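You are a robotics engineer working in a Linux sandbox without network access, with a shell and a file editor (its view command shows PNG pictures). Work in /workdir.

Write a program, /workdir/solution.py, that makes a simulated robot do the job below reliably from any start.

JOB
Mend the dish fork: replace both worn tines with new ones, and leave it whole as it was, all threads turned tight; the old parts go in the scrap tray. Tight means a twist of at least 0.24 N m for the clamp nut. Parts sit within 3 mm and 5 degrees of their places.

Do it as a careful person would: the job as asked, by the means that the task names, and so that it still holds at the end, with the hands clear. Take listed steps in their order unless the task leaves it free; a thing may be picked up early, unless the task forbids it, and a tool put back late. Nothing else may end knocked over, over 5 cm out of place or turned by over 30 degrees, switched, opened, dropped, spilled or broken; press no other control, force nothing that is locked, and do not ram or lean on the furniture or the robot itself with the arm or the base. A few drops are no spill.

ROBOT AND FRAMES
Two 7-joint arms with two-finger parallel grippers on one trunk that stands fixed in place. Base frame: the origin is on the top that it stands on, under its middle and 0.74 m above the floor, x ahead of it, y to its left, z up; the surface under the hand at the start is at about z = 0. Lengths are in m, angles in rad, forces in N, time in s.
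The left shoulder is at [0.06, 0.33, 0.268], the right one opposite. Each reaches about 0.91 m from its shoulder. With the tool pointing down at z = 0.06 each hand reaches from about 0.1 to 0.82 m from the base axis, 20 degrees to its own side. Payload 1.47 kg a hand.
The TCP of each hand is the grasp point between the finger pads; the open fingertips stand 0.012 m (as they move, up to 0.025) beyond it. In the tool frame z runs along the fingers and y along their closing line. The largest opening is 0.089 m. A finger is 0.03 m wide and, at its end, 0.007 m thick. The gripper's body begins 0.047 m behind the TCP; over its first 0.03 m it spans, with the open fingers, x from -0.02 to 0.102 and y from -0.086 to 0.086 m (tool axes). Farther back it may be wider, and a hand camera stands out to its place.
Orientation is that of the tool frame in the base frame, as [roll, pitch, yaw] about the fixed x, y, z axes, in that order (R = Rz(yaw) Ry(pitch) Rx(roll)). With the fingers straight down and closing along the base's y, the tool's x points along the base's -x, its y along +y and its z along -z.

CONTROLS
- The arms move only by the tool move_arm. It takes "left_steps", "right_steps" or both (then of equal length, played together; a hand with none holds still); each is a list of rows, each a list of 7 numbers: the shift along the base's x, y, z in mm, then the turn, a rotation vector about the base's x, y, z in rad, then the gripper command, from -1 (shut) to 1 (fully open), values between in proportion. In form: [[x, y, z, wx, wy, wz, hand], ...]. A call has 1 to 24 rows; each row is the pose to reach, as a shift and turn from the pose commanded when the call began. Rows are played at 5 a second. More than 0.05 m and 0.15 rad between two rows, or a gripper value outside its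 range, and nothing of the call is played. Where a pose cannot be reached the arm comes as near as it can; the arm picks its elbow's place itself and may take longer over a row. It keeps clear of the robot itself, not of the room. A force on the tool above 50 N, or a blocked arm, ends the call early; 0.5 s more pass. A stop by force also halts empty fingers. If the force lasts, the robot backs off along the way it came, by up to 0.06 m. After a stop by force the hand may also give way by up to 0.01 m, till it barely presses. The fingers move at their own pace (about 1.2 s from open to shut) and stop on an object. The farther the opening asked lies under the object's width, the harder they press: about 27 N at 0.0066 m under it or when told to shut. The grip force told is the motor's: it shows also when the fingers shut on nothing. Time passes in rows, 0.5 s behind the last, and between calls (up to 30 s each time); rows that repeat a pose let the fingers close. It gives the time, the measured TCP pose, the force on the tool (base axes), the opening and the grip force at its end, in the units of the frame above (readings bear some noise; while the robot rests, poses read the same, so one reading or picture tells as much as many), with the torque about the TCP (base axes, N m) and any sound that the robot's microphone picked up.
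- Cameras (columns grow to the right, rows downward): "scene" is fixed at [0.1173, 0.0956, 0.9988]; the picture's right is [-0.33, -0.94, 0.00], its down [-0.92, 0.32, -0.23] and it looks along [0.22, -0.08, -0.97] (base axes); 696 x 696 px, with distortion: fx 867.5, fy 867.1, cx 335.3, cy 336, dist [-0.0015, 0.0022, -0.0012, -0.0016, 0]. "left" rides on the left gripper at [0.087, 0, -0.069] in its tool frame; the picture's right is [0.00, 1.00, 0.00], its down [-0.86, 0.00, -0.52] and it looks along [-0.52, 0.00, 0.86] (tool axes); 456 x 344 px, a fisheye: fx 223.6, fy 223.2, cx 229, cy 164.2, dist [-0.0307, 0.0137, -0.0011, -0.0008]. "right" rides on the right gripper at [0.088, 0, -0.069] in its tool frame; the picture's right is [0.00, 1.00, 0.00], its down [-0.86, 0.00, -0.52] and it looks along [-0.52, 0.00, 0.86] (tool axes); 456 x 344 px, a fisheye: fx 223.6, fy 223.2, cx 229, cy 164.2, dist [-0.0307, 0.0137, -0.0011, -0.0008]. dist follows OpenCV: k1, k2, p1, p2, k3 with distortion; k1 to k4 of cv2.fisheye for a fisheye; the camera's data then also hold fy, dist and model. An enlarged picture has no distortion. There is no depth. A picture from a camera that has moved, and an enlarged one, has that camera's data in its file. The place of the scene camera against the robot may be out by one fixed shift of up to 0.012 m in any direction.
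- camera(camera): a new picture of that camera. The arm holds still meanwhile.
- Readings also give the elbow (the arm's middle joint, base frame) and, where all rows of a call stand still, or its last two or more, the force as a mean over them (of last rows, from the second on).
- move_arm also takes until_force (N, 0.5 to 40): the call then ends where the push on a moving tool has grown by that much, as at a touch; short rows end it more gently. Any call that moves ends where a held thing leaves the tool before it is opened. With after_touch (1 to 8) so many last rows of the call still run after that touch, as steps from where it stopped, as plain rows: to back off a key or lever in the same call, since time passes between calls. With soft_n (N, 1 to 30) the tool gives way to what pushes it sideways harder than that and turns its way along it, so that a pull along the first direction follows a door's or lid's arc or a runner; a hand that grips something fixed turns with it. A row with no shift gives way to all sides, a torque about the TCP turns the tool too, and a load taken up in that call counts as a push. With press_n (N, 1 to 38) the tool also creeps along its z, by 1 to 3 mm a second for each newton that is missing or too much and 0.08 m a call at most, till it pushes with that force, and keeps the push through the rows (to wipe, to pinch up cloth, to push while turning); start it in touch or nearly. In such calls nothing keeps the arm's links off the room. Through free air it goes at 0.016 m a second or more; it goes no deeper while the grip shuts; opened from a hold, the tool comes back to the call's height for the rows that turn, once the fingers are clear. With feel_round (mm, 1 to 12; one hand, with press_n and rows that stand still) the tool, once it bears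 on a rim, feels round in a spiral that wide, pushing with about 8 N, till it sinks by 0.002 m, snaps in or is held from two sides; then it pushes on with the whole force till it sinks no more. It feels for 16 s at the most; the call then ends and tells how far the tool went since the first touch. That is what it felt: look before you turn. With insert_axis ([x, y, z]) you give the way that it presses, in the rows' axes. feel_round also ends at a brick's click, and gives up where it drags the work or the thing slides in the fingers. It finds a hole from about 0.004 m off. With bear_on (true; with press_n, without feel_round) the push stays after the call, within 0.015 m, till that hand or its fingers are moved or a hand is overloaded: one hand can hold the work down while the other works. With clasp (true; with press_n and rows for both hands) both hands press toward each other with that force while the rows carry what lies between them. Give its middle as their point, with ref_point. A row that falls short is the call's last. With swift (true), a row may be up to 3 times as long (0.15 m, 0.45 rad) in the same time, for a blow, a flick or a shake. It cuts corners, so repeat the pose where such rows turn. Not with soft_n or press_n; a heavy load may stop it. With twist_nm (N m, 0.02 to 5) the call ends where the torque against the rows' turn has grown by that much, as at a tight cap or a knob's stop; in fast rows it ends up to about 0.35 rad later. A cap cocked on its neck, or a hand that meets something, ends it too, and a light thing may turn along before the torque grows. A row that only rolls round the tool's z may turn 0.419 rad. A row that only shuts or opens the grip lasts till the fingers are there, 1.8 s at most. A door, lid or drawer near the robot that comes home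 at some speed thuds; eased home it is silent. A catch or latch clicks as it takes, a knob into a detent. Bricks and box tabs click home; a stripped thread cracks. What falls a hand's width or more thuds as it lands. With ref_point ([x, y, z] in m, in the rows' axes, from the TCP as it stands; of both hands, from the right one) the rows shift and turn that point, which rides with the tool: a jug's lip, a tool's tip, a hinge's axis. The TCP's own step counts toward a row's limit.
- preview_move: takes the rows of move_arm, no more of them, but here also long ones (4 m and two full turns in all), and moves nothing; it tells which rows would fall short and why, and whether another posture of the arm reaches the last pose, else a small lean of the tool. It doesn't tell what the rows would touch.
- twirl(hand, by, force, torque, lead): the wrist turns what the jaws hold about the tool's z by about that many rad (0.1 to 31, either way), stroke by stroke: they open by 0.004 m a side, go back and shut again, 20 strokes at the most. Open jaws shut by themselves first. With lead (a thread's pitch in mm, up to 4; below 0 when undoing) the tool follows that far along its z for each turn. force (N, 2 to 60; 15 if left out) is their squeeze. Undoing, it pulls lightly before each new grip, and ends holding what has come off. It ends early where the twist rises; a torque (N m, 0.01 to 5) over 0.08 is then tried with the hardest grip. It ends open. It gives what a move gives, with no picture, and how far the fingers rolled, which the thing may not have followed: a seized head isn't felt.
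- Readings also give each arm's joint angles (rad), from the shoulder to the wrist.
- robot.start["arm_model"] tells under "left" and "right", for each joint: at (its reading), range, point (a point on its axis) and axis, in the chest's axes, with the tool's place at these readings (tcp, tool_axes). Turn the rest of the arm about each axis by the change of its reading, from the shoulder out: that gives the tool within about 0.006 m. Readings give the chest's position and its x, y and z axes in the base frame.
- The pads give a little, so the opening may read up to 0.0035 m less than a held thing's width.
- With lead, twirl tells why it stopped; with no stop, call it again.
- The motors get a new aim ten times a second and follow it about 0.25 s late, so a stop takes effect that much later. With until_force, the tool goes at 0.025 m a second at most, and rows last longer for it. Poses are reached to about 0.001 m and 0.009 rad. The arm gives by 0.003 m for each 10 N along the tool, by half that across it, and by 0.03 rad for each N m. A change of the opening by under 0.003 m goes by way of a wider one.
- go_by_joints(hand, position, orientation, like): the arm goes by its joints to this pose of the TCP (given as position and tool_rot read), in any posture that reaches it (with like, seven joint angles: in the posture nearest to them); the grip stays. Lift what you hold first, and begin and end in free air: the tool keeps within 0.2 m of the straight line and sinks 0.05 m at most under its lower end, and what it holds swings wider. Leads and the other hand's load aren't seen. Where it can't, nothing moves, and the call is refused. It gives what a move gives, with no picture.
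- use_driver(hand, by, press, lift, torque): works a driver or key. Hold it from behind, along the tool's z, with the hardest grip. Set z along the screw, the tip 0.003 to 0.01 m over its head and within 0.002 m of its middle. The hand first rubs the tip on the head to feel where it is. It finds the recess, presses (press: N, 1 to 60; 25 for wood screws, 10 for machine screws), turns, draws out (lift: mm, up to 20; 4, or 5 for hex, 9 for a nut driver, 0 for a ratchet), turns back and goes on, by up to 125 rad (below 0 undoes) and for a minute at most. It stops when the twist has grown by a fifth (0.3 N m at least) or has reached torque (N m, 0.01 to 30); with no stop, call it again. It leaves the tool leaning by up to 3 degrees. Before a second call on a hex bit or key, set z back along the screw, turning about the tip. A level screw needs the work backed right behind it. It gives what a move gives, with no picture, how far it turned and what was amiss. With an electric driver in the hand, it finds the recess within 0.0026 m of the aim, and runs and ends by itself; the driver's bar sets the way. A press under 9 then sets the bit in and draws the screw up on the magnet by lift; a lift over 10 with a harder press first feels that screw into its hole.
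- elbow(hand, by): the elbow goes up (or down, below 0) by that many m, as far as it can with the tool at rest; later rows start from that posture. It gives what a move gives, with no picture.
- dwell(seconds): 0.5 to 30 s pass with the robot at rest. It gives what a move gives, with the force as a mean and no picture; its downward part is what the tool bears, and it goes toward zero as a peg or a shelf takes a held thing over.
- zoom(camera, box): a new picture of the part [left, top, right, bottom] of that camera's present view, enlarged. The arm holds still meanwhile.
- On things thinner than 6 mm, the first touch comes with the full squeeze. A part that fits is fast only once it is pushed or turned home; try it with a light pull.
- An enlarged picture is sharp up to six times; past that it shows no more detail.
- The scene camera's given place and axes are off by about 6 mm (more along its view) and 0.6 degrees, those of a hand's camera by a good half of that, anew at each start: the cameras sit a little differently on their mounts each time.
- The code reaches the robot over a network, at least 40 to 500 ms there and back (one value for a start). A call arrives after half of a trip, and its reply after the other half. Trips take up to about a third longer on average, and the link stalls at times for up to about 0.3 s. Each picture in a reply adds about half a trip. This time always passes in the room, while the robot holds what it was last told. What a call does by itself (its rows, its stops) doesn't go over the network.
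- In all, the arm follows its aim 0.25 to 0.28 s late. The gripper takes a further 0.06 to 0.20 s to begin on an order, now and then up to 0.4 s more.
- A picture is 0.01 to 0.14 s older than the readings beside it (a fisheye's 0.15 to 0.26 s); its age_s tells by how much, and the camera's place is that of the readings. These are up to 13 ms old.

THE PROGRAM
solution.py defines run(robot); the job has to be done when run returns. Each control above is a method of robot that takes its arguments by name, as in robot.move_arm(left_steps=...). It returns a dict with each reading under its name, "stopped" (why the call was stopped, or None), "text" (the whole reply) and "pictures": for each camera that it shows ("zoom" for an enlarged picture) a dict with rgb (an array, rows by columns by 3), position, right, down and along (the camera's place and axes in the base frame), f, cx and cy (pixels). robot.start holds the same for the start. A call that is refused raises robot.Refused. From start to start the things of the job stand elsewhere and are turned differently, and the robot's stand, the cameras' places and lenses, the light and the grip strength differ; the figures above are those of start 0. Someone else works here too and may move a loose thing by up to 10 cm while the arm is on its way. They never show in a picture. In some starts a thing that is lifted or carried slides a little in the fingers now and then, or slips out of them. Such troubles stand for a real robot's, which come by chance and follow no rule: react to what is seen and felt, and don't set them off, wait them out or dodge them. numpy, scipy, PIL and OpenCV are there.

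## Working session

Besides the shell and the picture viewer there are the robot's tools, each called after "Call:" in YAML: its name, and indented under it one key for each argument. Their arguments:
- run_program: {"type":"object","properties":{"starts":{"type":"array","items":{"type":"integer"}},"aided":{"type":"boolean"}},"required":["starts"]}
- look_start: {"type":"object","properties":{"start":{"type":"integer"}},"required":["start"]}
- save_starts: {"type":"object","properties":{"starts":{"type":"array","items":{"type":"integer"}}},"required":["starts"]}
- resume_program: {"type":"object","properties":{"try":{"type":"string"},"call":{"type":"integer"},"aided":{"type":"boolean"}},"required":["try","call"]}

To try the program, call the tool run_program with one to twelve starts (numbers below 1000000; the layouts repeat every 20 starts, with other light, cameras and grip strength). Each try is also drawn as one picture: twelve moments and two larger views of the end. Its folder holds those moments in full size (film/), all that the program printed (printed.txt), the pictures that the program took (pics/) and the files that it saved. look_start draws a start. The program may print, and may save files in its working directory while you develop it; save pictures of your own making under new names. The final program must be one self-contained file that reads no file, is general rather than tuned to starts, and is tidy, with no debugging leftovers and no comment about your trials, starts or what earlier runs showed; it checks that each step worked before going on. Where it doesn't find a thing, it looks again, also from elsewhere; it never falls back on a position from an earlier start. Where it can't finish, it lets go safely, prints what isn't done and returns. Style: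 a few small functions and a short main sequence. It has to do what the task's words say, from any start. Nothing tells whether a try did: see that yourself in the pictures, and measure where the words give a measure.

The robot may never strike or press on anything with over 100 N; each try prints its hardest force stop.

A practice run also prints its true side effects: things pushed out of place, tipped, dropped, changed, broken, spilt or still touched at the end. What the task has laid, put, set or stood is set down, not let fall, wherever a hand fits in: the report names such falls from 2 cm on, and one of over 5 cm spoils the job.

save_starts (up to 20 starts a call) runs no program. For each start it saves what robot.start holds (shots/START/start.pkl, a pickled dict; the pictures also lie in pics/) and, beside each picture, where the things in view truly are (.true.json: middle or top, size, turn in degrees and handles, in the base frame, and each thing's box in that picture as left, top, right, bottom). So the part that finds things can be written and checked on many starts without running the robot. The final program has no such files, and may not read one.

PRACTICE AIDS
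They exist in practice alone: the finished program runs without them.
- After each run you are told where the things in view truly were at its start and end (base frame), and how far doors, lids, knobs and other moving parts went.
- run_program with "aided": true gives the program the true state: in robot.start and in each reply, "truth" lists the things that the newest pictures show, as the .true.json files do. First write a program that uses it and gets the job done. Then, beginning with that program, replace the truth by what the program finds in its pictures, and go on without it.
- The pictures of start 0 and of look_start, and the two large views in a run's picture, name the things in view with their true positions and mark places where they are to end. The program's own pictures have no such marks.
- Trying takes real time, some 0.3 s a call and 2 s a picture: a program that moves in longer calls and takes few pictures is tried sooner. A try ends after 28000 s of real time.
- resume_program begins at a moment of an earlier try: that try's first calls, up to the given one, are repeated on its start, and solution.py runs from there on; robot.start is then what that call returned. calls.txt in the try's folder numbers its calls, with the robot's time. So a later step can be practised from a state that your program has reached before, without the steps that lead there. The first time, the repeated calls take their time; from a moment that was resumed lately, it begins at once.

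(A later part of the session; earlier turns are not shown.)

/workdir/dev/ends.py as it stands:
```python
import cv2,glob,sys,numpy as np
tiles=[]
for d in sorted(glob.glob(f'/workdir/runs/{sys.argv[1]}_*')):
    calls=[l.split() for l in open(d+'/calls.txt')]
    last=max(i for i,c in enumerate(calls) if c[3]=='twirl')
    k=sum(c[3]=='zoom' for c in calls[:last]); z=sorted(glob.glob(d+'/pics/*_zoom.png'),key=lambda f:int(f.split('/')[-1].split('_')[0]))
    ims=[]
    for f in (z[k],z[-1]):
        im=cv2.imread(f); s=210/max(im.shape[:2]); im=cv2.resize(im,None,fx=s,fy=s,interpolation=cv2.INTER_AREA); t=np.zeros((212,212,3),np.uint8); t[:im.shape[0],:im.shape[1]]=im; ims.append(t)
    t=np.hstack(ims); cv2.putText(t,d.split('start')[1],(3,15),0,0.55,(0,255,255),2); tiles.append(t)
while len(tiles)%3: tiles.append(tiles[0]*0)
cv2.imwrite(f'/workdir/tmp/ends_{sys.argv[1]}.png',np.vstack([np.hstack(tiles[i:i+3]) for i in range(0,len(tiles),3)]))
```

Call:
run_program:
  starts: [900,901,902,903,904,905,906,907,908,909]

```text
start 900: the program ran to its end; ended at 772 s after 238 calls; force stops 0; side effects: none; picture: runs/043_start900/film.png
truly, at the start (base frame, m): new tine middle [0.381, 0.048, 0.009], turned -82.0 degrees; new tine middle [0.437, 0.018, 0.009], turned 87.0 degrees; fork hood middle [0.296, -0.1, 0.065], turned -90.0 degrees; worn tine middle [0.27, -0.011, 0.053], turned -90.0 degrees; worn tine middle [0.322, -0.011, 0.053], turned -90.0 degrees; scrap tray top [0.356, 0.259, 0.004], turned -86.0 degrees; leaflet middle [0.625, -0.03, 0.133], turned -90.0 degrees; scrap tray middle [0.356, 0.259, 0.015], turned -86.0 degrees
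truly, at the end (base frame, m): new tine middle [0.27, -0.012, 0.053], turned -90.0 degrees; new tine middle [0.322, -0.011, 0.053], turned -90.0 degrees; fork hood middle [0.296, -0.1, 0.065], turned -90.0 degrees; worn tine middle [0.352, 0.281, 0.013], turned 4.0 degrees; worn tine middle [0.358, 0.238, 0.013], turned 4.0 degrees; scrap tray top [0.356, 0.259, 0.004], turned -86.0 degrees; leaflet middle [0.625, -0.03, 0.133], turned -90.0 degrees

start 901: the program ran to its end; ended at 721 s after 224 calls; force stops 0; side effects: none; picture: runs/043_start901/film.png
truly, at the start (base frame, m): new tine middle [0.381, 0.01, 0.009], turned -70.0 degrees; new tine middle [0.463, 0.004, 0.009], turned -91.0 degrees; fork hood middle [0.296, -0.1, 0.065], turned -90.0 degrees; worn tine middle [0.27, -0.011, 0.053], turned -90.0 degrees; worn tine middle [0.322, -0.011, 0.053], turned -90.0 degrees; scrap tray top [0.303, 0.266, 0.004], turned -103.0 degrees; scrap tray middle [0.303, 0.266, 0.015], turned -103.0 degrees; leaflet middle [0.619, 0.011, 0.133], turned -90.0 degrees
truly, at the end (base frame, m): new tine middle [0.27, -0.011, 0.053], turned -90.0 degrees; new tine middle [0.323, -0.012, 0.053], turned -90.0 degrees; fork hood middle [0.296, -0.1, 0.065], turned -90.0 degrees; worn tine middle [0.308, 0.287, 0.013], turned -13.0 degrees; worn tine middle [0.298, 0.245, 0.013], turned -13.0 degrees; scrap tray top [0.303, 0.266, 0.004], turned -103.0 degrees; leaflet middle [0.619, 0.011, 0.133], turned -90.0 degrees

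start 902: the program ran to its end; ended at 774 s after 254 calls; force stops 0; side effects: none; picture: runs/043_start902/film.png
truly, at the start (base frame, m): new tine middle [0.294, 0.126, 0.009], turned -15.0 degrees; new tine middle [0.469, 0.073, 0.009], turned 100.0 degrees; fork hood middle [0.296, -0.1, 0.065], turned -90.0 degrees; worn tine middle [0.27, -0.011, 0.053], turned -90.0 degrees; worn tine middle [0.322, -0.011, 0.053], turned -90.0 degrees; scrap tray top [0.402, 0.289, 0.004], turned -83.0 degrees; blue lane button middle [0.321, 0.606, 0.024], turned -90.0 degrees; white lane button middle [0.271, 0.606, 0.024], turned -90.0 degrees; yellow lane button middle [0.271, 0.554, 0.024], turned -90.0 degrees; orange lane button middle [0.221, 0.606, 0.024], turned -90.0 degrees; red lane button middle [0.221, 0.554, 0.024], turned -90.0 degrees; button holder middle [0.246, 0.58, 0.012], turned -90.0 degrees; green lane button middle [0.171, 0.606, 0.024], turned -90.0 degrees; black lane button middle [0.171, 0.554, 0.024], turned -90.0 degrees; leaflet middle [0.623, -0.05, 0.133], turned -90.0 degrees; leaflet middle [0.634, 0.73, 0.133], turned -90.0 degrees
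truly, at the end (base frame, m): new tine middle [0.27, -0.011, 0.053], turned -90.0 degrees; new tine middle [0.321, -0.01, 0.053], turned -90.0 degrees; fork hood middle [0.296, -0.1, 0.065], turned -90.0 degrees; worn tine middle [0.398, 0.311, 0.013], turned 6.0 degrees; worn tine middle [0.403, 0.268, 0.013], turned 7.0 degrees; scrap tray top [0.402, 0.289, 0.004], turned -83.0 degrees; leaflet middle [0.623, -0.05, 0.133], turned -90.0 degrees

start 903: the program ran to its end; ended at 763 s after 243 calls; force stops 0; side effects: none; picture: runs/043_start903/film.png
truly, at the start (base frame, m): new tine middle [0.369, 0.033, 0.009], turned -88.0 degrees; new tine middle [0.434, 0.057, 0.009], turned -89.0 degrees; fork hood middle [0.296, -0.1, 0.065], turned -90.0 degrees; worn tine middle [0.27, -0.011, 0.053], turned -90.0 degrees; worn tine middle [0.322, -0.011, 0.053], turned -90.0 degrees; scrap tray top [0.327, 0.318, 0.004], turned -77.0 degrees; leaflet middle [0.588, -0.07, 0.133], turned -90.0 degrees; scrap tray middle [0.327, 0.318, 0.015], turned -77.0 degrees
truly, at the end (base frame, m): new tine middle [0.27, -0.01, 0.053], turned -90.0 degrees; new tine middle [0.322, -0.011, 0.053], turned -90.0 degrees; fork hood middle [0.296, -0.1, 0.065], turned -90.0 degrees; worn tine middle [0.32, 0.338, 0.013], turned 13.0 degrees; worn tine middle [0.329, 0.296, 0.013], turned 13.0 degrees; scrap tray top [0.327, 0.318, 0.004], turned -77.0 degrees; leaflet middle [0.588, -0.07, 0.133], turned -90.0 degrees

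start 904: the program ran to its end; ended at 778 s after 278 calls; force stops 0; side effects: none; picture: runs/043_start904/film.png
truly, at the start (base frame, m): new tine middle [0.376, 0.225, 0.009], turned -97.0 degrees; new tine middle [0.449, 0.039, 0.009], turned -86.0 degrees; fork hood middle [0.296, 0.1, 0.065], turned -90.0 degrees; worn tine middle [0.27, 0.189, 0.053], turned -90.0 degrees; worn tine middle [0.322, 0.189, 0.053], turned -90.0 degrees; scrap tray top [0.253, 0.506, 0.004], turned -71.0 degrees; scrap tray middle [0.253, 0.506, 0.015], turned -71.0 degrees; leaflet middle [0.616, 0.184, 0.133], turned -89.0 degrees
truly, at the end (base frame, m): new tine middle [0.27, 0.188, 0.053], turned -90.0 degrees; new tine middle [0.322, 0.188, 0.053], turned -90.0 degrees; fork hood middle [0.296, 0.1, 0.065], turned -90.0 degrees; worn tine middle [0.258, 0.485, 0.013], turned 19.0 degrees; worn tine middle [0.244, 0.526, 0.013], turned 18.0 degrees; scrap tray top [0.253, 0.506, 0.004], turned -71.0 degrees; leaflet middle [0.616, 0.184, 0.133], turned -89.0 degrees
Trying again, as the new tine sits out of place.

start 905: the program ran to its end; ended at 817 s after 291 calls; force stops 0; side effects: none; picture: runs/043_start905/film.png
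truly, at the start (base frame, m): new tine middle [0.397, 0.176, 0.009], turned -88.0 degrees; new tine middle [0.458, 0.253, 0.009], turned 95.0 degrees; fork hood middle [0.296, 0.1, 0.065], turned -90.0 degrees; worn tine middle [0.27, 0.189, 0.053], turned -90.0 degrees; worn tine middle [0.322, 0.189, 0.053], turned -90.0 degrees; scrap tray top [0.263, 0.464, 0.004], turned -77.0 degrees; leaflet middle [0.604, 0.143, 0.133], turned -91.0 degrees; scrap tray middle [0.263, 0.464, 0.015], turned -77.0 degrees; stop pin middle [0.416, -0.25, 0.011], turned 90.0 degrees; stop pin middle [0.361, -0.25, 0.011], turned 90.0 degrees
truly, at the end (base frame, m): new tine middle [0.269, 0.188, 0.053], turned -90.0 degrees; new tine middle [0.322, 0.188, 0.053], turned -90.0 degrees; fork hood middle [0.296, 0.1, 0.065], turned -90.0 degrees; worn tine middle [0.268, 0.442, 0.013], turned 13.0 degrees; worn tine middle [0.256, 0.485, 0.013], turned 13.0 degrees; scrap tray top [0.263, 0.464, 0.004], turned -77.0 degrees; leaflet middle [0.604, 0.143, 0.133], turned -91.0 degrees
Trying again, as the new tine has left the fingers.
Trying again, as the new tine has left the fingers.

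start 906: the program ran to its end; ended at 849 s after 292 calls; force stops 0; side effects: none; picture: runs/043_start906/film.png
truly, at the start (base frame, m): new tine middle [0.367, 0.022, 0.009], turned -82.0 degrees; new tine middle [0.458, 0.048, 0.009], turned 109.0 degrees; fork hood middle [0.296, -0.1, 0.065], turned -90.0 degrees; worn tine middle [0.27, -0.011, 0.053], turned -90.0 degrees; worn tine middle [0.322, -0.011, 0.053], turned -90.0 degrees; scrap tray top [0.333, 0.253, 0.004], turned -97.0 degrees; leaflet middle [0.625, -0.03, 0.133], turned -90.0 degrees; scrap tray middle [0.333, 0.253, 0.015], turned -97.0 degrees; stop pin middle [0.416, -0.45, 0.011], turned 90.0 degrees; stop pin middle [0.361, -0.45, 0.011], turned 90.0 degrees
truly, at the end (base frame, m): new tine middle [0.27, -0.012, 0.054], turned -90.0 degrees; new tine middle [0.323, -0.011, 0.053], turned -90.0 degrees; fork hood middle [0.296, -0.1, 0.065], turned -90.0 degrees; worn tine middle [0.337, 0.276, 0.013], turned -8.0 degrees; worn tine middle [0.329, 0.232, 0.013], turned -8.0 degrees; scrap tray top [0.333, 0.253, 0.004], turned -97.0 degrees; leaflet middle [0.625, -0.03, 0.133], turned -90.0 degrees
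Trying again, as the fingers met something on the way to the new tine.

start 907: the program ran to its end; ended at 761 s after 255 calls; force stops 0; side effects: none; picture: runs/043_start907/film.png
truly, at the start (base frame, m): new tine middle [0.446, 0.153, 0.009], turned -96.0 degrees; new tine middle [0.161, 0.037, 0.009], turned -75.0 degrees; fork hood middle [0.296, 0.0, 0.065], turned -90.0 degrees; worn tine middle [0.27, 0.089, 0.053], turned -90.0 degrees; worn tine middle [0.322, 0.089, 0.053], turned -90.0 degrees; scrap tray top [0.268, 0.397, 0.004], turned -103.0 degrees; stop pin middle [0.416, -0.35, 0.011], turned 90.0 degrees; thumb nut middle [0.416, -0.41, 0.009], turned 90.0 degrees; stop bar middle [0.441, -0.5, 0.006], turned -2.0 degrees; stop pin middle [0.361, -0.35, 0.011], turned 90.0 degrees; thumb nut middle [0.356, -0.41, 0.009], turned 90.0 degrees; scrap tray middle [0.268, 0.397, 0.015], turned -103.0 degrees; tag reader middle [0.356, -0.475, 0.008], turned -86.0 degrees; leaflet middle [0.625, -0.72, 0.133], turned -90.0 degrees; leaflet middle [0.62, 0.129, 0.133], turned -91.0 degrees
truly, at the end (base frame, m): new tine middle [0.323, 0.088, 0.053], turned -90.0 degrees; new tine middle [0.27, 0.089, 0.053], turned -90.0 degrees; fork hood middle [0.296, 0.0, 0.065], turned -90.0 degrees; worn tine middle [0.262, 0.376, 0.013], turned -13.0 degrees; worn tine middle [0.27, 0.419, 0.013], turned -13.0 degrees; scrap tray top [0.268, 0.397, 0.004], turned -103.0 degrees; leaflet middle [0.62, 0.129, 0.133], turned -91.0 degrees

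start 908: the program ran to its end; ended at 759 s after 250 calls; force stops 0; side effects: none; picture: runs/043_start908/film.png
truly, at the start (base frame, m): new tine middle [0.375, 0.275, 0.009], turned -91.0 degrees; new tine middle [0.429, 0.317, 0.009], turned -93.0 degrees; fork hood middle [0.296, 0.2, 0.065], turned -90.0 degrees; worn tine middle [0.27, 0.289, 0.053], turned -90.0 degrees; worn tine middle [0.322, 0.289, 0.053], turned -90.0 degrees; scrap tray top [0.246, 0.57, 0.004], turned -58.0 degrees; stop pin middle [0.416, -0.15, 0.011], turned 90.0 degrees; leaflet middle [0.603, 0.249, 0.133], turned -94.0 degrees; stop pin middle [0.361, -0.15, 0.011], turned 90.0 degrees; scrap tray middle [0.246, 0.57, 0.015], turned -58.0 degrees; thumb nut middle [0.416, -0.21, 0.009], turned 90.0 degrees; thumb nut middle [0.356, -0.21, 0.009], turned 90.0 degrees; tag reader middle [0.356, -0.275, 0.008], turned -86.0 degrees; stop bar middle [0.441, -0.3, 0.006], turned -2.0 degrees; number tag middle [0.271, -0.26, 0.024], turned 0.0 degrees
truly, at the end (base frame, m): new tine middle [0.271, 0.289, 0.053], turned -90.0 degrees; new tine middle [0.321, 0.289, 0.053], turned -90.0 degrees; fork hood middle [0.296, 0.2, 0.065], turned -90.0 degrees; worn tine middle [0.25, 0.547, 0.013], turned 32.0 degrees; worn tine middle [0.234, 0.589, 0.013], turned 31.0 degrees; scrap tray top [0.246, 0.57, 0.004], turned -58.0 degrees; leaflet middle [0.603, 0.249, 0.133], turned -94.0 degrees
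Trying again, as the hood has not snapped on.

start 909: the program ran to its end; ended at 770 s after 229 calls; force stops 0; side effects: none; picture: runs/043_start909/film.png
truly, at the start (base frame, m): new tine middle [0.159, 0.061, 0.009], turned -125.0 degrees; new tine middle [0.29, 0.201, 0.009], turned 0.0 degrees; fork hood middle [0.296, -0.05, 0.065], turned -90.0 degrees; worn tine middle [0.27, 0.039, 0.053], turned -90.0 degrees; worn tine middle [0.322, 0.039, 0.053], turned -90.0 degrees; scrap tray top [0.28, 0.351, 0.004], turned -112.0 degrees; stop pin middle [0.416, -0.4, 0.011], turned 90.0 degrees; thumb nut middle [0.416, -0.46, 0.009], turned 90.0 degrees; stop pin middle [0.361, -0.4, 0.011], turned 90.0 degrees; stop bar middle [0.441, -0.55, 0.006], turned -2.0 degrees; leaflet middle [0.625, 0.02, 0.133], turned -90.0 degrees; scrap tray middle [0.28, 0.351, 0.015], turned -112.0 degrees; thumb nut middle [0.356, -0.46, 0.009], turned 90.0 degrees; tag reader middle [0.356, -0.525, 0.008], turned -86.0 degrees
truly, at the end (base frame, m): new tine middle [0.27, 0.039, 0.053], turned -90.0 degrees; new tine middle [0.322, 0.039, 0.053], turned -90.0 degrees; fork hood middle [0.296, -0.05, 0.065], turned -90.0 degrees; worn tine middle [0.27, 0.332, 0.013], turned -22.0 degrees; worn tine middle [0.286, 0.373, 0.013], turned -22.0 degrees; scrap tray top [0.28, 0.351, 0.004], turned -112.0 degrees; leaflet middle [0.625, 0.02, 0.133], turned -90.0 degrees
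```

Call:
run_program:
  starts: [910,911,912,913,914,915,916,917,918,919]

```text
start 910: the program ran to its end; ended at 766 s after 253 calls; force stops 0; side effects: none; picture: runs/044_start910/film.png
truly, at the start (base frame, m): new tine middle [0.136, 0.046, 0.009], turned 76.0 degrees; new tine middle [0.424, 0.031, 0.009], turned -75.0 degrees; fork hood middle [0.296, -0.1, 0.065], turned -90.0 degrees; worn tine middle [0.27, -0.011, 0.053], turned -90.0 degrees; worn tine middle [0.322, -0.011, 0.053], turned -90.0 degrees; scrap tray top [0.305, 0.256, 0.004], turned -85.0 degrees; scrap tray middle [0.305, 0.256, 0.015], turned -85.0 degrees; leaflet middle [0.603, -0.048, 0.133], turned -89.0 degrees
truly, at the end (base frame, m): new tine middle [0.27, -0.012, 0.053], turned -90.0 degrees; new tine middle [0.322, -0.012, 0.053], turned -90.0 degrees; fork hood middle [0.296, -0.1, 0.065], turned -90.0 degrees; worn tine middle [0.302, 0.279, 0.013], turned 5.0 degrees; worn tine middle [0.305, 0.235, 0.013], turned 5.0 degrees; scrap tray top [0.305, 0.256, 0.004], turned -85.0 degrees; leaflet middle [0.603, -0.048, 0.133], turned -89.0 degrees

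start 911: the program ran to its end; ended at 754 s after 261 calls; force stops 0; side effects: none; picture: runs/044_start911/film.png
truly, at the start (base frame, m): new tine middle [0.397, -0.031, 0.009], turned 101.0 degrees; new tine middle [0.465, 0.024, 0.009], turned -86.0 degrees; fork hood middle [0.296, -0.1, 0.065], turned -90.0 degrees; worn tine middle [0.27, -0.011, 0.053], turned -90.0 degrees; worn tine middle [0.322, -0.011, 0.053], turned -90.0 degrees; scrap tray top [0.448, 0.256, 0.004], turned -90.0 degrees; scrap tray middle [0.448, 0.256, 0.015], turned -90.0 degrees; leaflet middle [0.605, -0.1, 0.133], turned -90.0 degrees
truly, at the end (base frame, m): new tine middle [0.27, -0.01, 0.053], turned -90.0 degrees; new tine middle [0.322, -0.01, 0.053], turned -90.0 degrees; fork hood middle [0.296, -0.1, 0.065], turned -90.0 degrees; worn tine middle [0.448, 0.278, 0.013], turned 0.0 degrees; worn tine middle [0.444, 0.233, 0.013], turned 0.0 degrees; scrap tray top [0.448, 0.256, 0.004], turned -90.0 degrees; leaflet middle [0.605, -0.1, 0.133], turned -90.0 degrees

start 912: the program ran to its end; ended at 777 s after 234 calls; force stops 0; side effects: none; picture: runs/044_start912/film.png
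truly, at the start (base frame, m): new tine middle [0.374, 0.006, 0.009], turned -96.0 degrees; new tine middle [0.448, -0.016, 0.009], turned -89.0 degrees; fork hood middle [0.296, -0.1, 0.065], turned -90.0 degrees; worn tine middle [0.27, -0.011, 0.053], turned -90.0 degrees; worn tine middle [0.322, -0.011, 0.053], turned -90.0 degrees; scrap tray top [0.336, 0.217, 0.004], turned -87.0 degrees; scrap tray middle [0.336, 0.217, 0.015], turned -87.0 degrees; leaflet middle [0.606, -0.025, 0.133], turned -86.0 degrees
truly, at the end (base frame, m): new tine middle [0.27, -0.011, 0.053], turned -90.0 degrees; new tine middle [0.322, -0.011, 0.053], turned -90.0 degrees; fork hood middle [0.296, -0.1, 0.065], turned -90.0 degrees; worn tine middle [0.334, 0.24, 0.013], turned 3.0 degrees; worn tine middle [0.334, 0.195, 0.013], turned 3.0 degrees; scrap tray top [0.336, 0.217, 0.004], turned -87.0 degrees; leaflet middle [0.606, -0.025, 0.133], turned -86.0 degrees; scrap tray middle [0.336, 0.217, 0.015], turned -87.0 degrees

start 913: the program ran to its end; ended at 825 s after 278 calls; force stops 0; side effects: none; picture: runs/044_start913/film.png
truly, at the start (base frame, m): new tine middle [0.382, 0.179, 0.009], turned 104.0 degrees; new tine middle [0.463, 0.115, 0.009], turned -85.0 degrees; fork hood middle [0.296, 0.0, 0.065], turned -90.0 degrees; worn tine middle [0.27, 0.089, 0.053], turned -90.0 degrees; worn tine middle [0.322, 0.089, 0.053], turned -90.0 degrees; scrap tray top [0.367, 0.411, 0.004], turned -74.0 degrees; leaflet middle [0.615, 0.077, 0.133], turned -90.0 degrees; orange lane button middle [0.221, 0.706, 0.024], turned -90.0 degrees; white lane button middle [0.271, 0.706, 0.024], turned -90.0 degrees; red lane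 button middle [0.221, 0.654, 0.024], turned -90.0 degrees; yellow lane button middle [0.271, 0.654, 0.024], turned -90.0 degrees; green lane button middle [0.171, 0.706, 0.024], turned -90.0 degrees; black lane button middle [0.171, 0.654, 0.024], turned -90.0 degrees; blue lane button middle [0.321, 0.706, 0.024], turned -90.0 degrees; button holder middle [0.246, 0.68, 0.012], turned -90.0 degrees; stop pin middle [0.416, -0.35, 0.011], turned 90.0 degrees
truly, at the end (base frame, m): new tine middle [0.27, 0.088, 0.053], turned -90.0 degrees; new tine middle [0.322, 0.09, 0.053], turned -90.0 degrees; fork hood middle [0.296, 0.0, 0.065], turned -90.0 degrees; worn tine middle [0.361, 0.433, 0.013], turned 16.0 degrees; worn tine middle [0.374, 0.39, 0.013], turned 16.0 degrees; scrap tray top [0.367, 0.411, 0.004], turned -74.0 degrees; leaflet middle [0.615, 0.077, 0.133], turned -90.0 degrees
Trying again, as the fingers met something on the way to the new tine.

start 914: the program ran to its end; ended at 776 s after 241 calls; force stops 0; side effects: none; picture: runs/044_start914/film.png
truly, at the start (base frame, m): new tine middle [0.108, 0.139, 0.009], turned 113.0 degrees; new tine middle [0.419, 0.138, 0.009], turned -59.0 degrees; fork hood middle [0.296, 0.1, 0.065], turned -90.0 degrees; worn tine middle [0.27, 0.189, 0.053], turned -90.0 degrees; worn tine middle [0.322, 0.189, 0.053], turned -90.0 degrees; scrap tray top [0.341, 0.515, 0.004], turned -106.0 degrees; leaflet middle [0.617, 0.177, 0.133], turned -90.0 degrees; scrap tray middle [0.341, 0.515, 0.015], turned -106.0 degrees; stop pin middle [0.416, -0.25, 0.011], turned 90.0 degrees; stop pin middle [0.361, -0.25, 0.011], turned 90.0 degrees
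truly, at the end (base frame, m): new tine middle [0.27, 0.189, 0.053], turned -90.0 degrees; new tine middle [0.322, 0.188, 0.053], turned -90.0 degrees; fork hood middle [0.296, 0.1, 0.065], turned -90.0 degrees; worn tine middle [0.336, 0.495, 0.013], turned -16.0 degrees; worn tine middle [0.347, 0.537, 0.013], turned -16.0 degrees; scrap tray top [0.341, 0.515, 0.004], turned -106.0 degrees; leaflet middle [0.617, 0.177, 0.133], turned -90.0 degrees

start 915: the program ran to its end; ended at 871 s after 300 calls; force stops 0; side effects: none; picture: runs/044_start915/film.png
truly, at the start (base frame, m): new tine middle [0.409, 0.046, 0.009], turned 93.0 degrees; new tine middle [0.46, 0.02, 0.009], turned -89.0 degrees; fork hood middle [0.296, -0.1, 0.065], turned -90.0 degrees; worn tine middle [0.27, -0.011, 0.053], turned -90.0 degrees; worn tine middle [0.322, -0.011, 0.053], turned -90.0 degrees; scrap tray top [0.414, 0.301, 0.004], turned -103.0 degrees; leaflet middle [0.594, -0.112, 0.133], turned -91.0 degrees; scrap tray middle [0.414, 0.301, 0.015], turned -103.0 degrees
truly, at the end (base frame, m): new tine middle [0.27, -0.012, 0.053], turned -90.0 degrees; new tine middle [0.321, -0.011, 0.053], turned -90.0 degrees; fork hood middle [0.296, -0.1, 0.065], turned -90.0 degrees; worn tine middle [0.406, 0.28, 0.013], turned -13.0 degrees; worn tine middle [0.417, 0.324, 0.013], turned -13.0 degrees; scrap tray top [0.414, 0.301, 0.004], turned -103.0 degrees; leaflet middle [0.594, -0.112, 0.133], turned -91.0 degrees
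Trying again, as the fingers met something on the way to the hood.

start 916: the program ran to its end; ended at 779 s after 276 calls; force stops 0; side effects: none; picture: runs/044_start916/film.png
truly, at the start (base frame, m): new tine middle [0.376, 0.162, 0.009], turned -84.0 degrees; new tine middle [0.465, 0.152, 0.009], turned -86.0 degrees; fork hood middle [0.296, 0.1, 0.065], turned -90.0 degrees; worn tine middle [0.27, 0.189, 0.053], turned -90.0 degrees; worn tine middle [0.322, 0.189, 0.053], turned -90.0 degrees; scrap tray top [0.264, 0.488, 0.004], turned -75.0 degrees; scrap tray middle [0.264, 0.488, 0.015], turned -75.0 degrees; leaflet middle [0.597, 0.152, 0.133], turned -91.0 degrees; yellow lane button middle [0.271, 0.754, 0.024], turned -90.0 degrees; red lane button middle [0.221, 0.754, 0.024], turned -90.0 degrees; blue lane button middle [0.321, 0.806, 0.024], turned -90.0 degrees; button holder middle [0.246, 0.78, 0.012], turned -90.0 degrees; white lane button middle [0.271, 0.806, 0.024], turned -90.0 degrees; black lane button middle [0.171, 0.754, 0.024], turned -90.0 degrees; stop pin middle [0.416, -0.25, 0.011], turned 90.0 degrees; stop pin middle [0.361, -0.25, 0.011], turned 90.0 degrees
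truly, at the end (base frame, m): new tine middle [0.269, 0.189, 0.053], turned -90.0 degrees; new tine middle [0.322, 0.19, 0.053], turned -90.0 degrees; fork hood middle [0.296, 0.1, 0.065], turned -90.0 degrees; worn tine middle [0.267, 0.467, 0.013], turned 15.0 degrees; worn tine middle [0.256, 0.508, 0.013], turned 16.0 degrees; scrap tray top [0.264, 0.488, 0.004], turned -75.0 degrees; leaflet middle [0.597, 0.152, 0.133], turned -91.0 degrees

start 917: the program ran to its end; ended at 772 s after 275 calls; force stops 0; side effects: none; picture: runs/044_start917/film.png
truly, at the start (base frame, m): new tine middle [0.403, 0.301, 0.009], turned 93.0 degrees; new tine middle [0.479, 0.335, 0.009], turned 95.0 degrees; fork hood middle [0.296, 0.2, 0.065], turned -90.0 degrees; worn tine middle [0.27, 0.289, 0.053], turned -90.0 degrees; worn tine middle [0.322, 0.289, 0.053], turned -90.0 degrees; scrap tray top [0.237, 0.507, 0.004], turned -91.0 degrees; scrap tray middle [0.237, 0.507, 0.015], turned -91.0 degrees; leaflet middle [0.616, 0.29, 0.133], turned -91.0 degrees; stop pin middle [0.361, -0.15, 0.011], turned 90.0 degrees; stop pin middle [0.416, -0.15, 0.011], turned 90.0 degrees; thumb nut middle [0.356, -0.21, 0.009], turned 90.0 degrees; thumb nut middle [0.416, -0.21, 0.009], turned 90.0 degrees
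truly, at the end (base frame, m): new tine middle [0.27, 0.288, 0.053], turned -90.0 degrees; new tine middle [0.321, 0.29, 0.053], turned -90.0 degrees; fork hood middle [0.296, 0.2, 0.065], turned -90.0 degrees; worn tine middle [0.238, 0.485, 0.013], turned -1.0 degrees; worn tine middle [0.236, 0.528, 0.013], turned -1.0 degrees; scrap tray top [0.237, 0.507, 0.004], turned -91.0 degrees; leaflet middle [0.616, 0.29, 0.133], turned -91.0 degrees; scrap tray middle [0.237, 0.507, 0.015], turned -91.0 degrees
Trying again, as the hood has not snapped on.

start 918: the program ran to its end; ended at 883 s after 273 calls; force stops 0; side effects: none; picture: runs/044_start918/film.png
truly, at the start (base frame, m): new tine middle [0.382, -0.083, 0.009], turned -83.0 degrees; new tine middle [0.446, 0.016, 0.009], turned 94.0 degrees; fork hood middle [0.296, -0.1, 0.065], turned -90.0 degrees; worn tine middle [0.27, -0.011, 0.053], turned -90.0 degrees; worn tine middle [0.322, -0.011, 0.053], turned -90.0 degrees; scrap tray top [0.427, 0.288, 0.004], turned -90.0 degrees; scrap tray middle [0.427, 0.288, 0.015], turned -90.0 degrees; leaflet middle [0.625, -0.03, 0.133], turned -90.0 degrees; stop pin middle [0.361, -0.45, 0.011], turned 90.0 degrees; stop pin middle [0.416, -0.45, 0.011], turned 90.0 degrees
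truly, at the end (base frame, m): new tine middle [0.269, -0.01, 0.053], turned -90.0 degrees; new tine middle [0.323, -0.011, 0.053], turned -90.0 degrees; fork hood middle [0.296, -0.1, 0.065], turned -90.0 degrees; worn tine middle [0.427, 0.31, 0.013], turned 0.0 degrees; worn tine middle [0.427, 0.266, 0.013], turned 1.0 degrees; scrap tray top [0.427, 0.288, 0.004], turned -90.0 degrees; leaflet middle [0.625, -0.03, 0.133], turned -90.0 degrees
Trying again, as the clamp plate has left the fingers.

start 919: the program ran to its end; ended at 928 s after 248 calls; force stops 0; side effects: none; picture: runs/044_start919/film.png
truly, at the start (base frame, m): new tine middle [0.384, 0.066, 0.009], turned 109.0 degrees; new tine middle [0.46, 0.039, 0.009], turned -88.0 degrees; fork hood middle [0.296, -0.1, 0.065], turned -90.0 degrees; worn tine middle [0.27, -0.011, 0.053], turned -90.0 degrees; worn tine middle [0.322, -0.011, 0.053], turned -90.0 degrees; scrap tray top [0.331, 0.311, 0.004], turned -83.0 degrees; leaflet middle [0.603, -0.047, 0.133], turned -87.0 degrees; scrap tray middle [0.331, 0.311, 0.015], turned -83.0 degrees; stop pin middle [0.416, -0.45, 0.011], turned 90.0 degrees; stop pin middle [0.361, -0.45, 0.011], turned 90.0 degrees
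truly, at the end (base frame, m): new tine middle [0.27, -0.01, 0.053], turned -90.0 degrees; new tine middle [0.322, -0.011, 0.053], turned -90.0 degrees; fork hood middle [0.296, -0.1, 0.065], turned -90.0 degrees; worn tine middle [0.328, 0.333, 0.013], turned 7.0 degrees; worn tine middle [0.334, 0.289, 0.013], turned 7.0 degrees; scrap tray top [0.331, 0.311, 0.004], turned -83.0 degrees; leaflet middle [0.603, -0.047, 0.133], turned -87.0 degrees
```

```bash
cd /workdir; python dev/ends.py 043; python dev/ends.py 044; for d in runs/043_* runs/044_*; do cmp -s $d/solution.py solution.py || echo DIFF $d; [ -s $d/printed.txt ] && echo "${d: -3}: $(cat $d/printed.txt | tr '\n' ' ')"; done; cmp solution.py dev/final_v11.py && echo final
```

```text
904: Trying again, as the new tine sits out of place. 
905: Trying again, as the new tine has left the fingers. Trying again, as the new tine has left the fingers. 
906: Trying again, as the fingers met something on the way to the new tine. 
908: Trying again, as the hood has not snapped on. 
913: Trying again, as the fingers met something on the way to the new tine. 
915: Trying again, as the fingers met something on the way to the hood. 
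917: Trying again, as the hood has not snapped on. 
918: Trying again, as the clamp plate has left the fingers. 
final
```

View /workdir/tmp/ends_043.png

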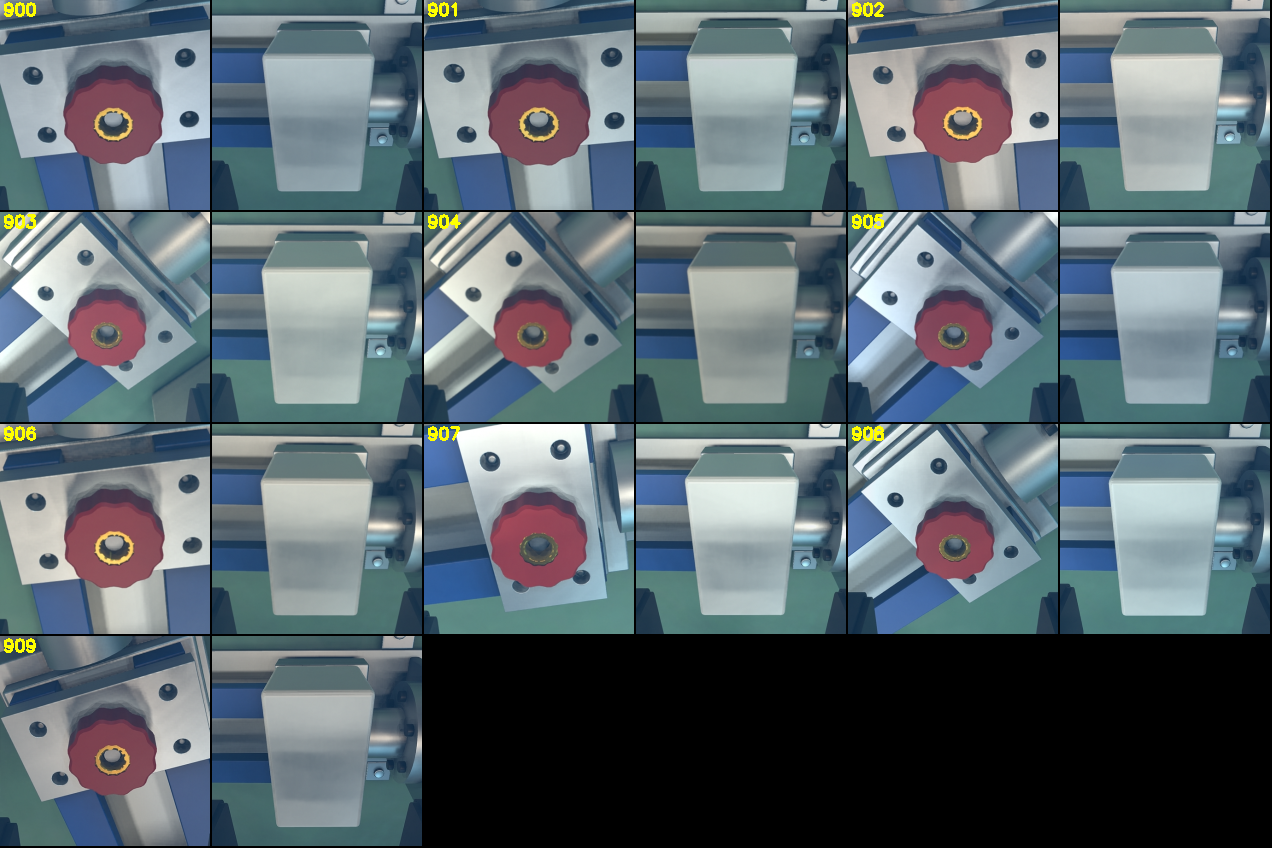

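View /workdir/tmp/ends_044.png

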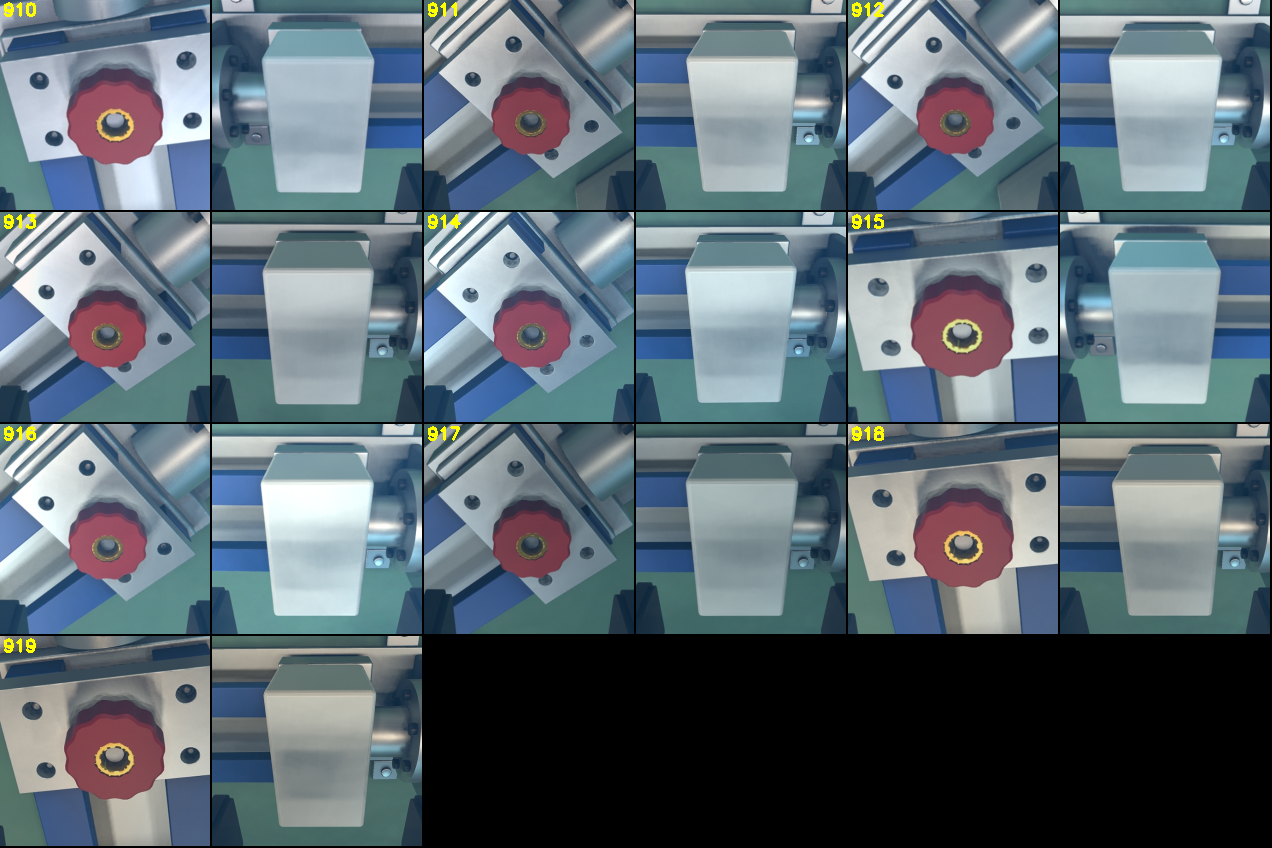

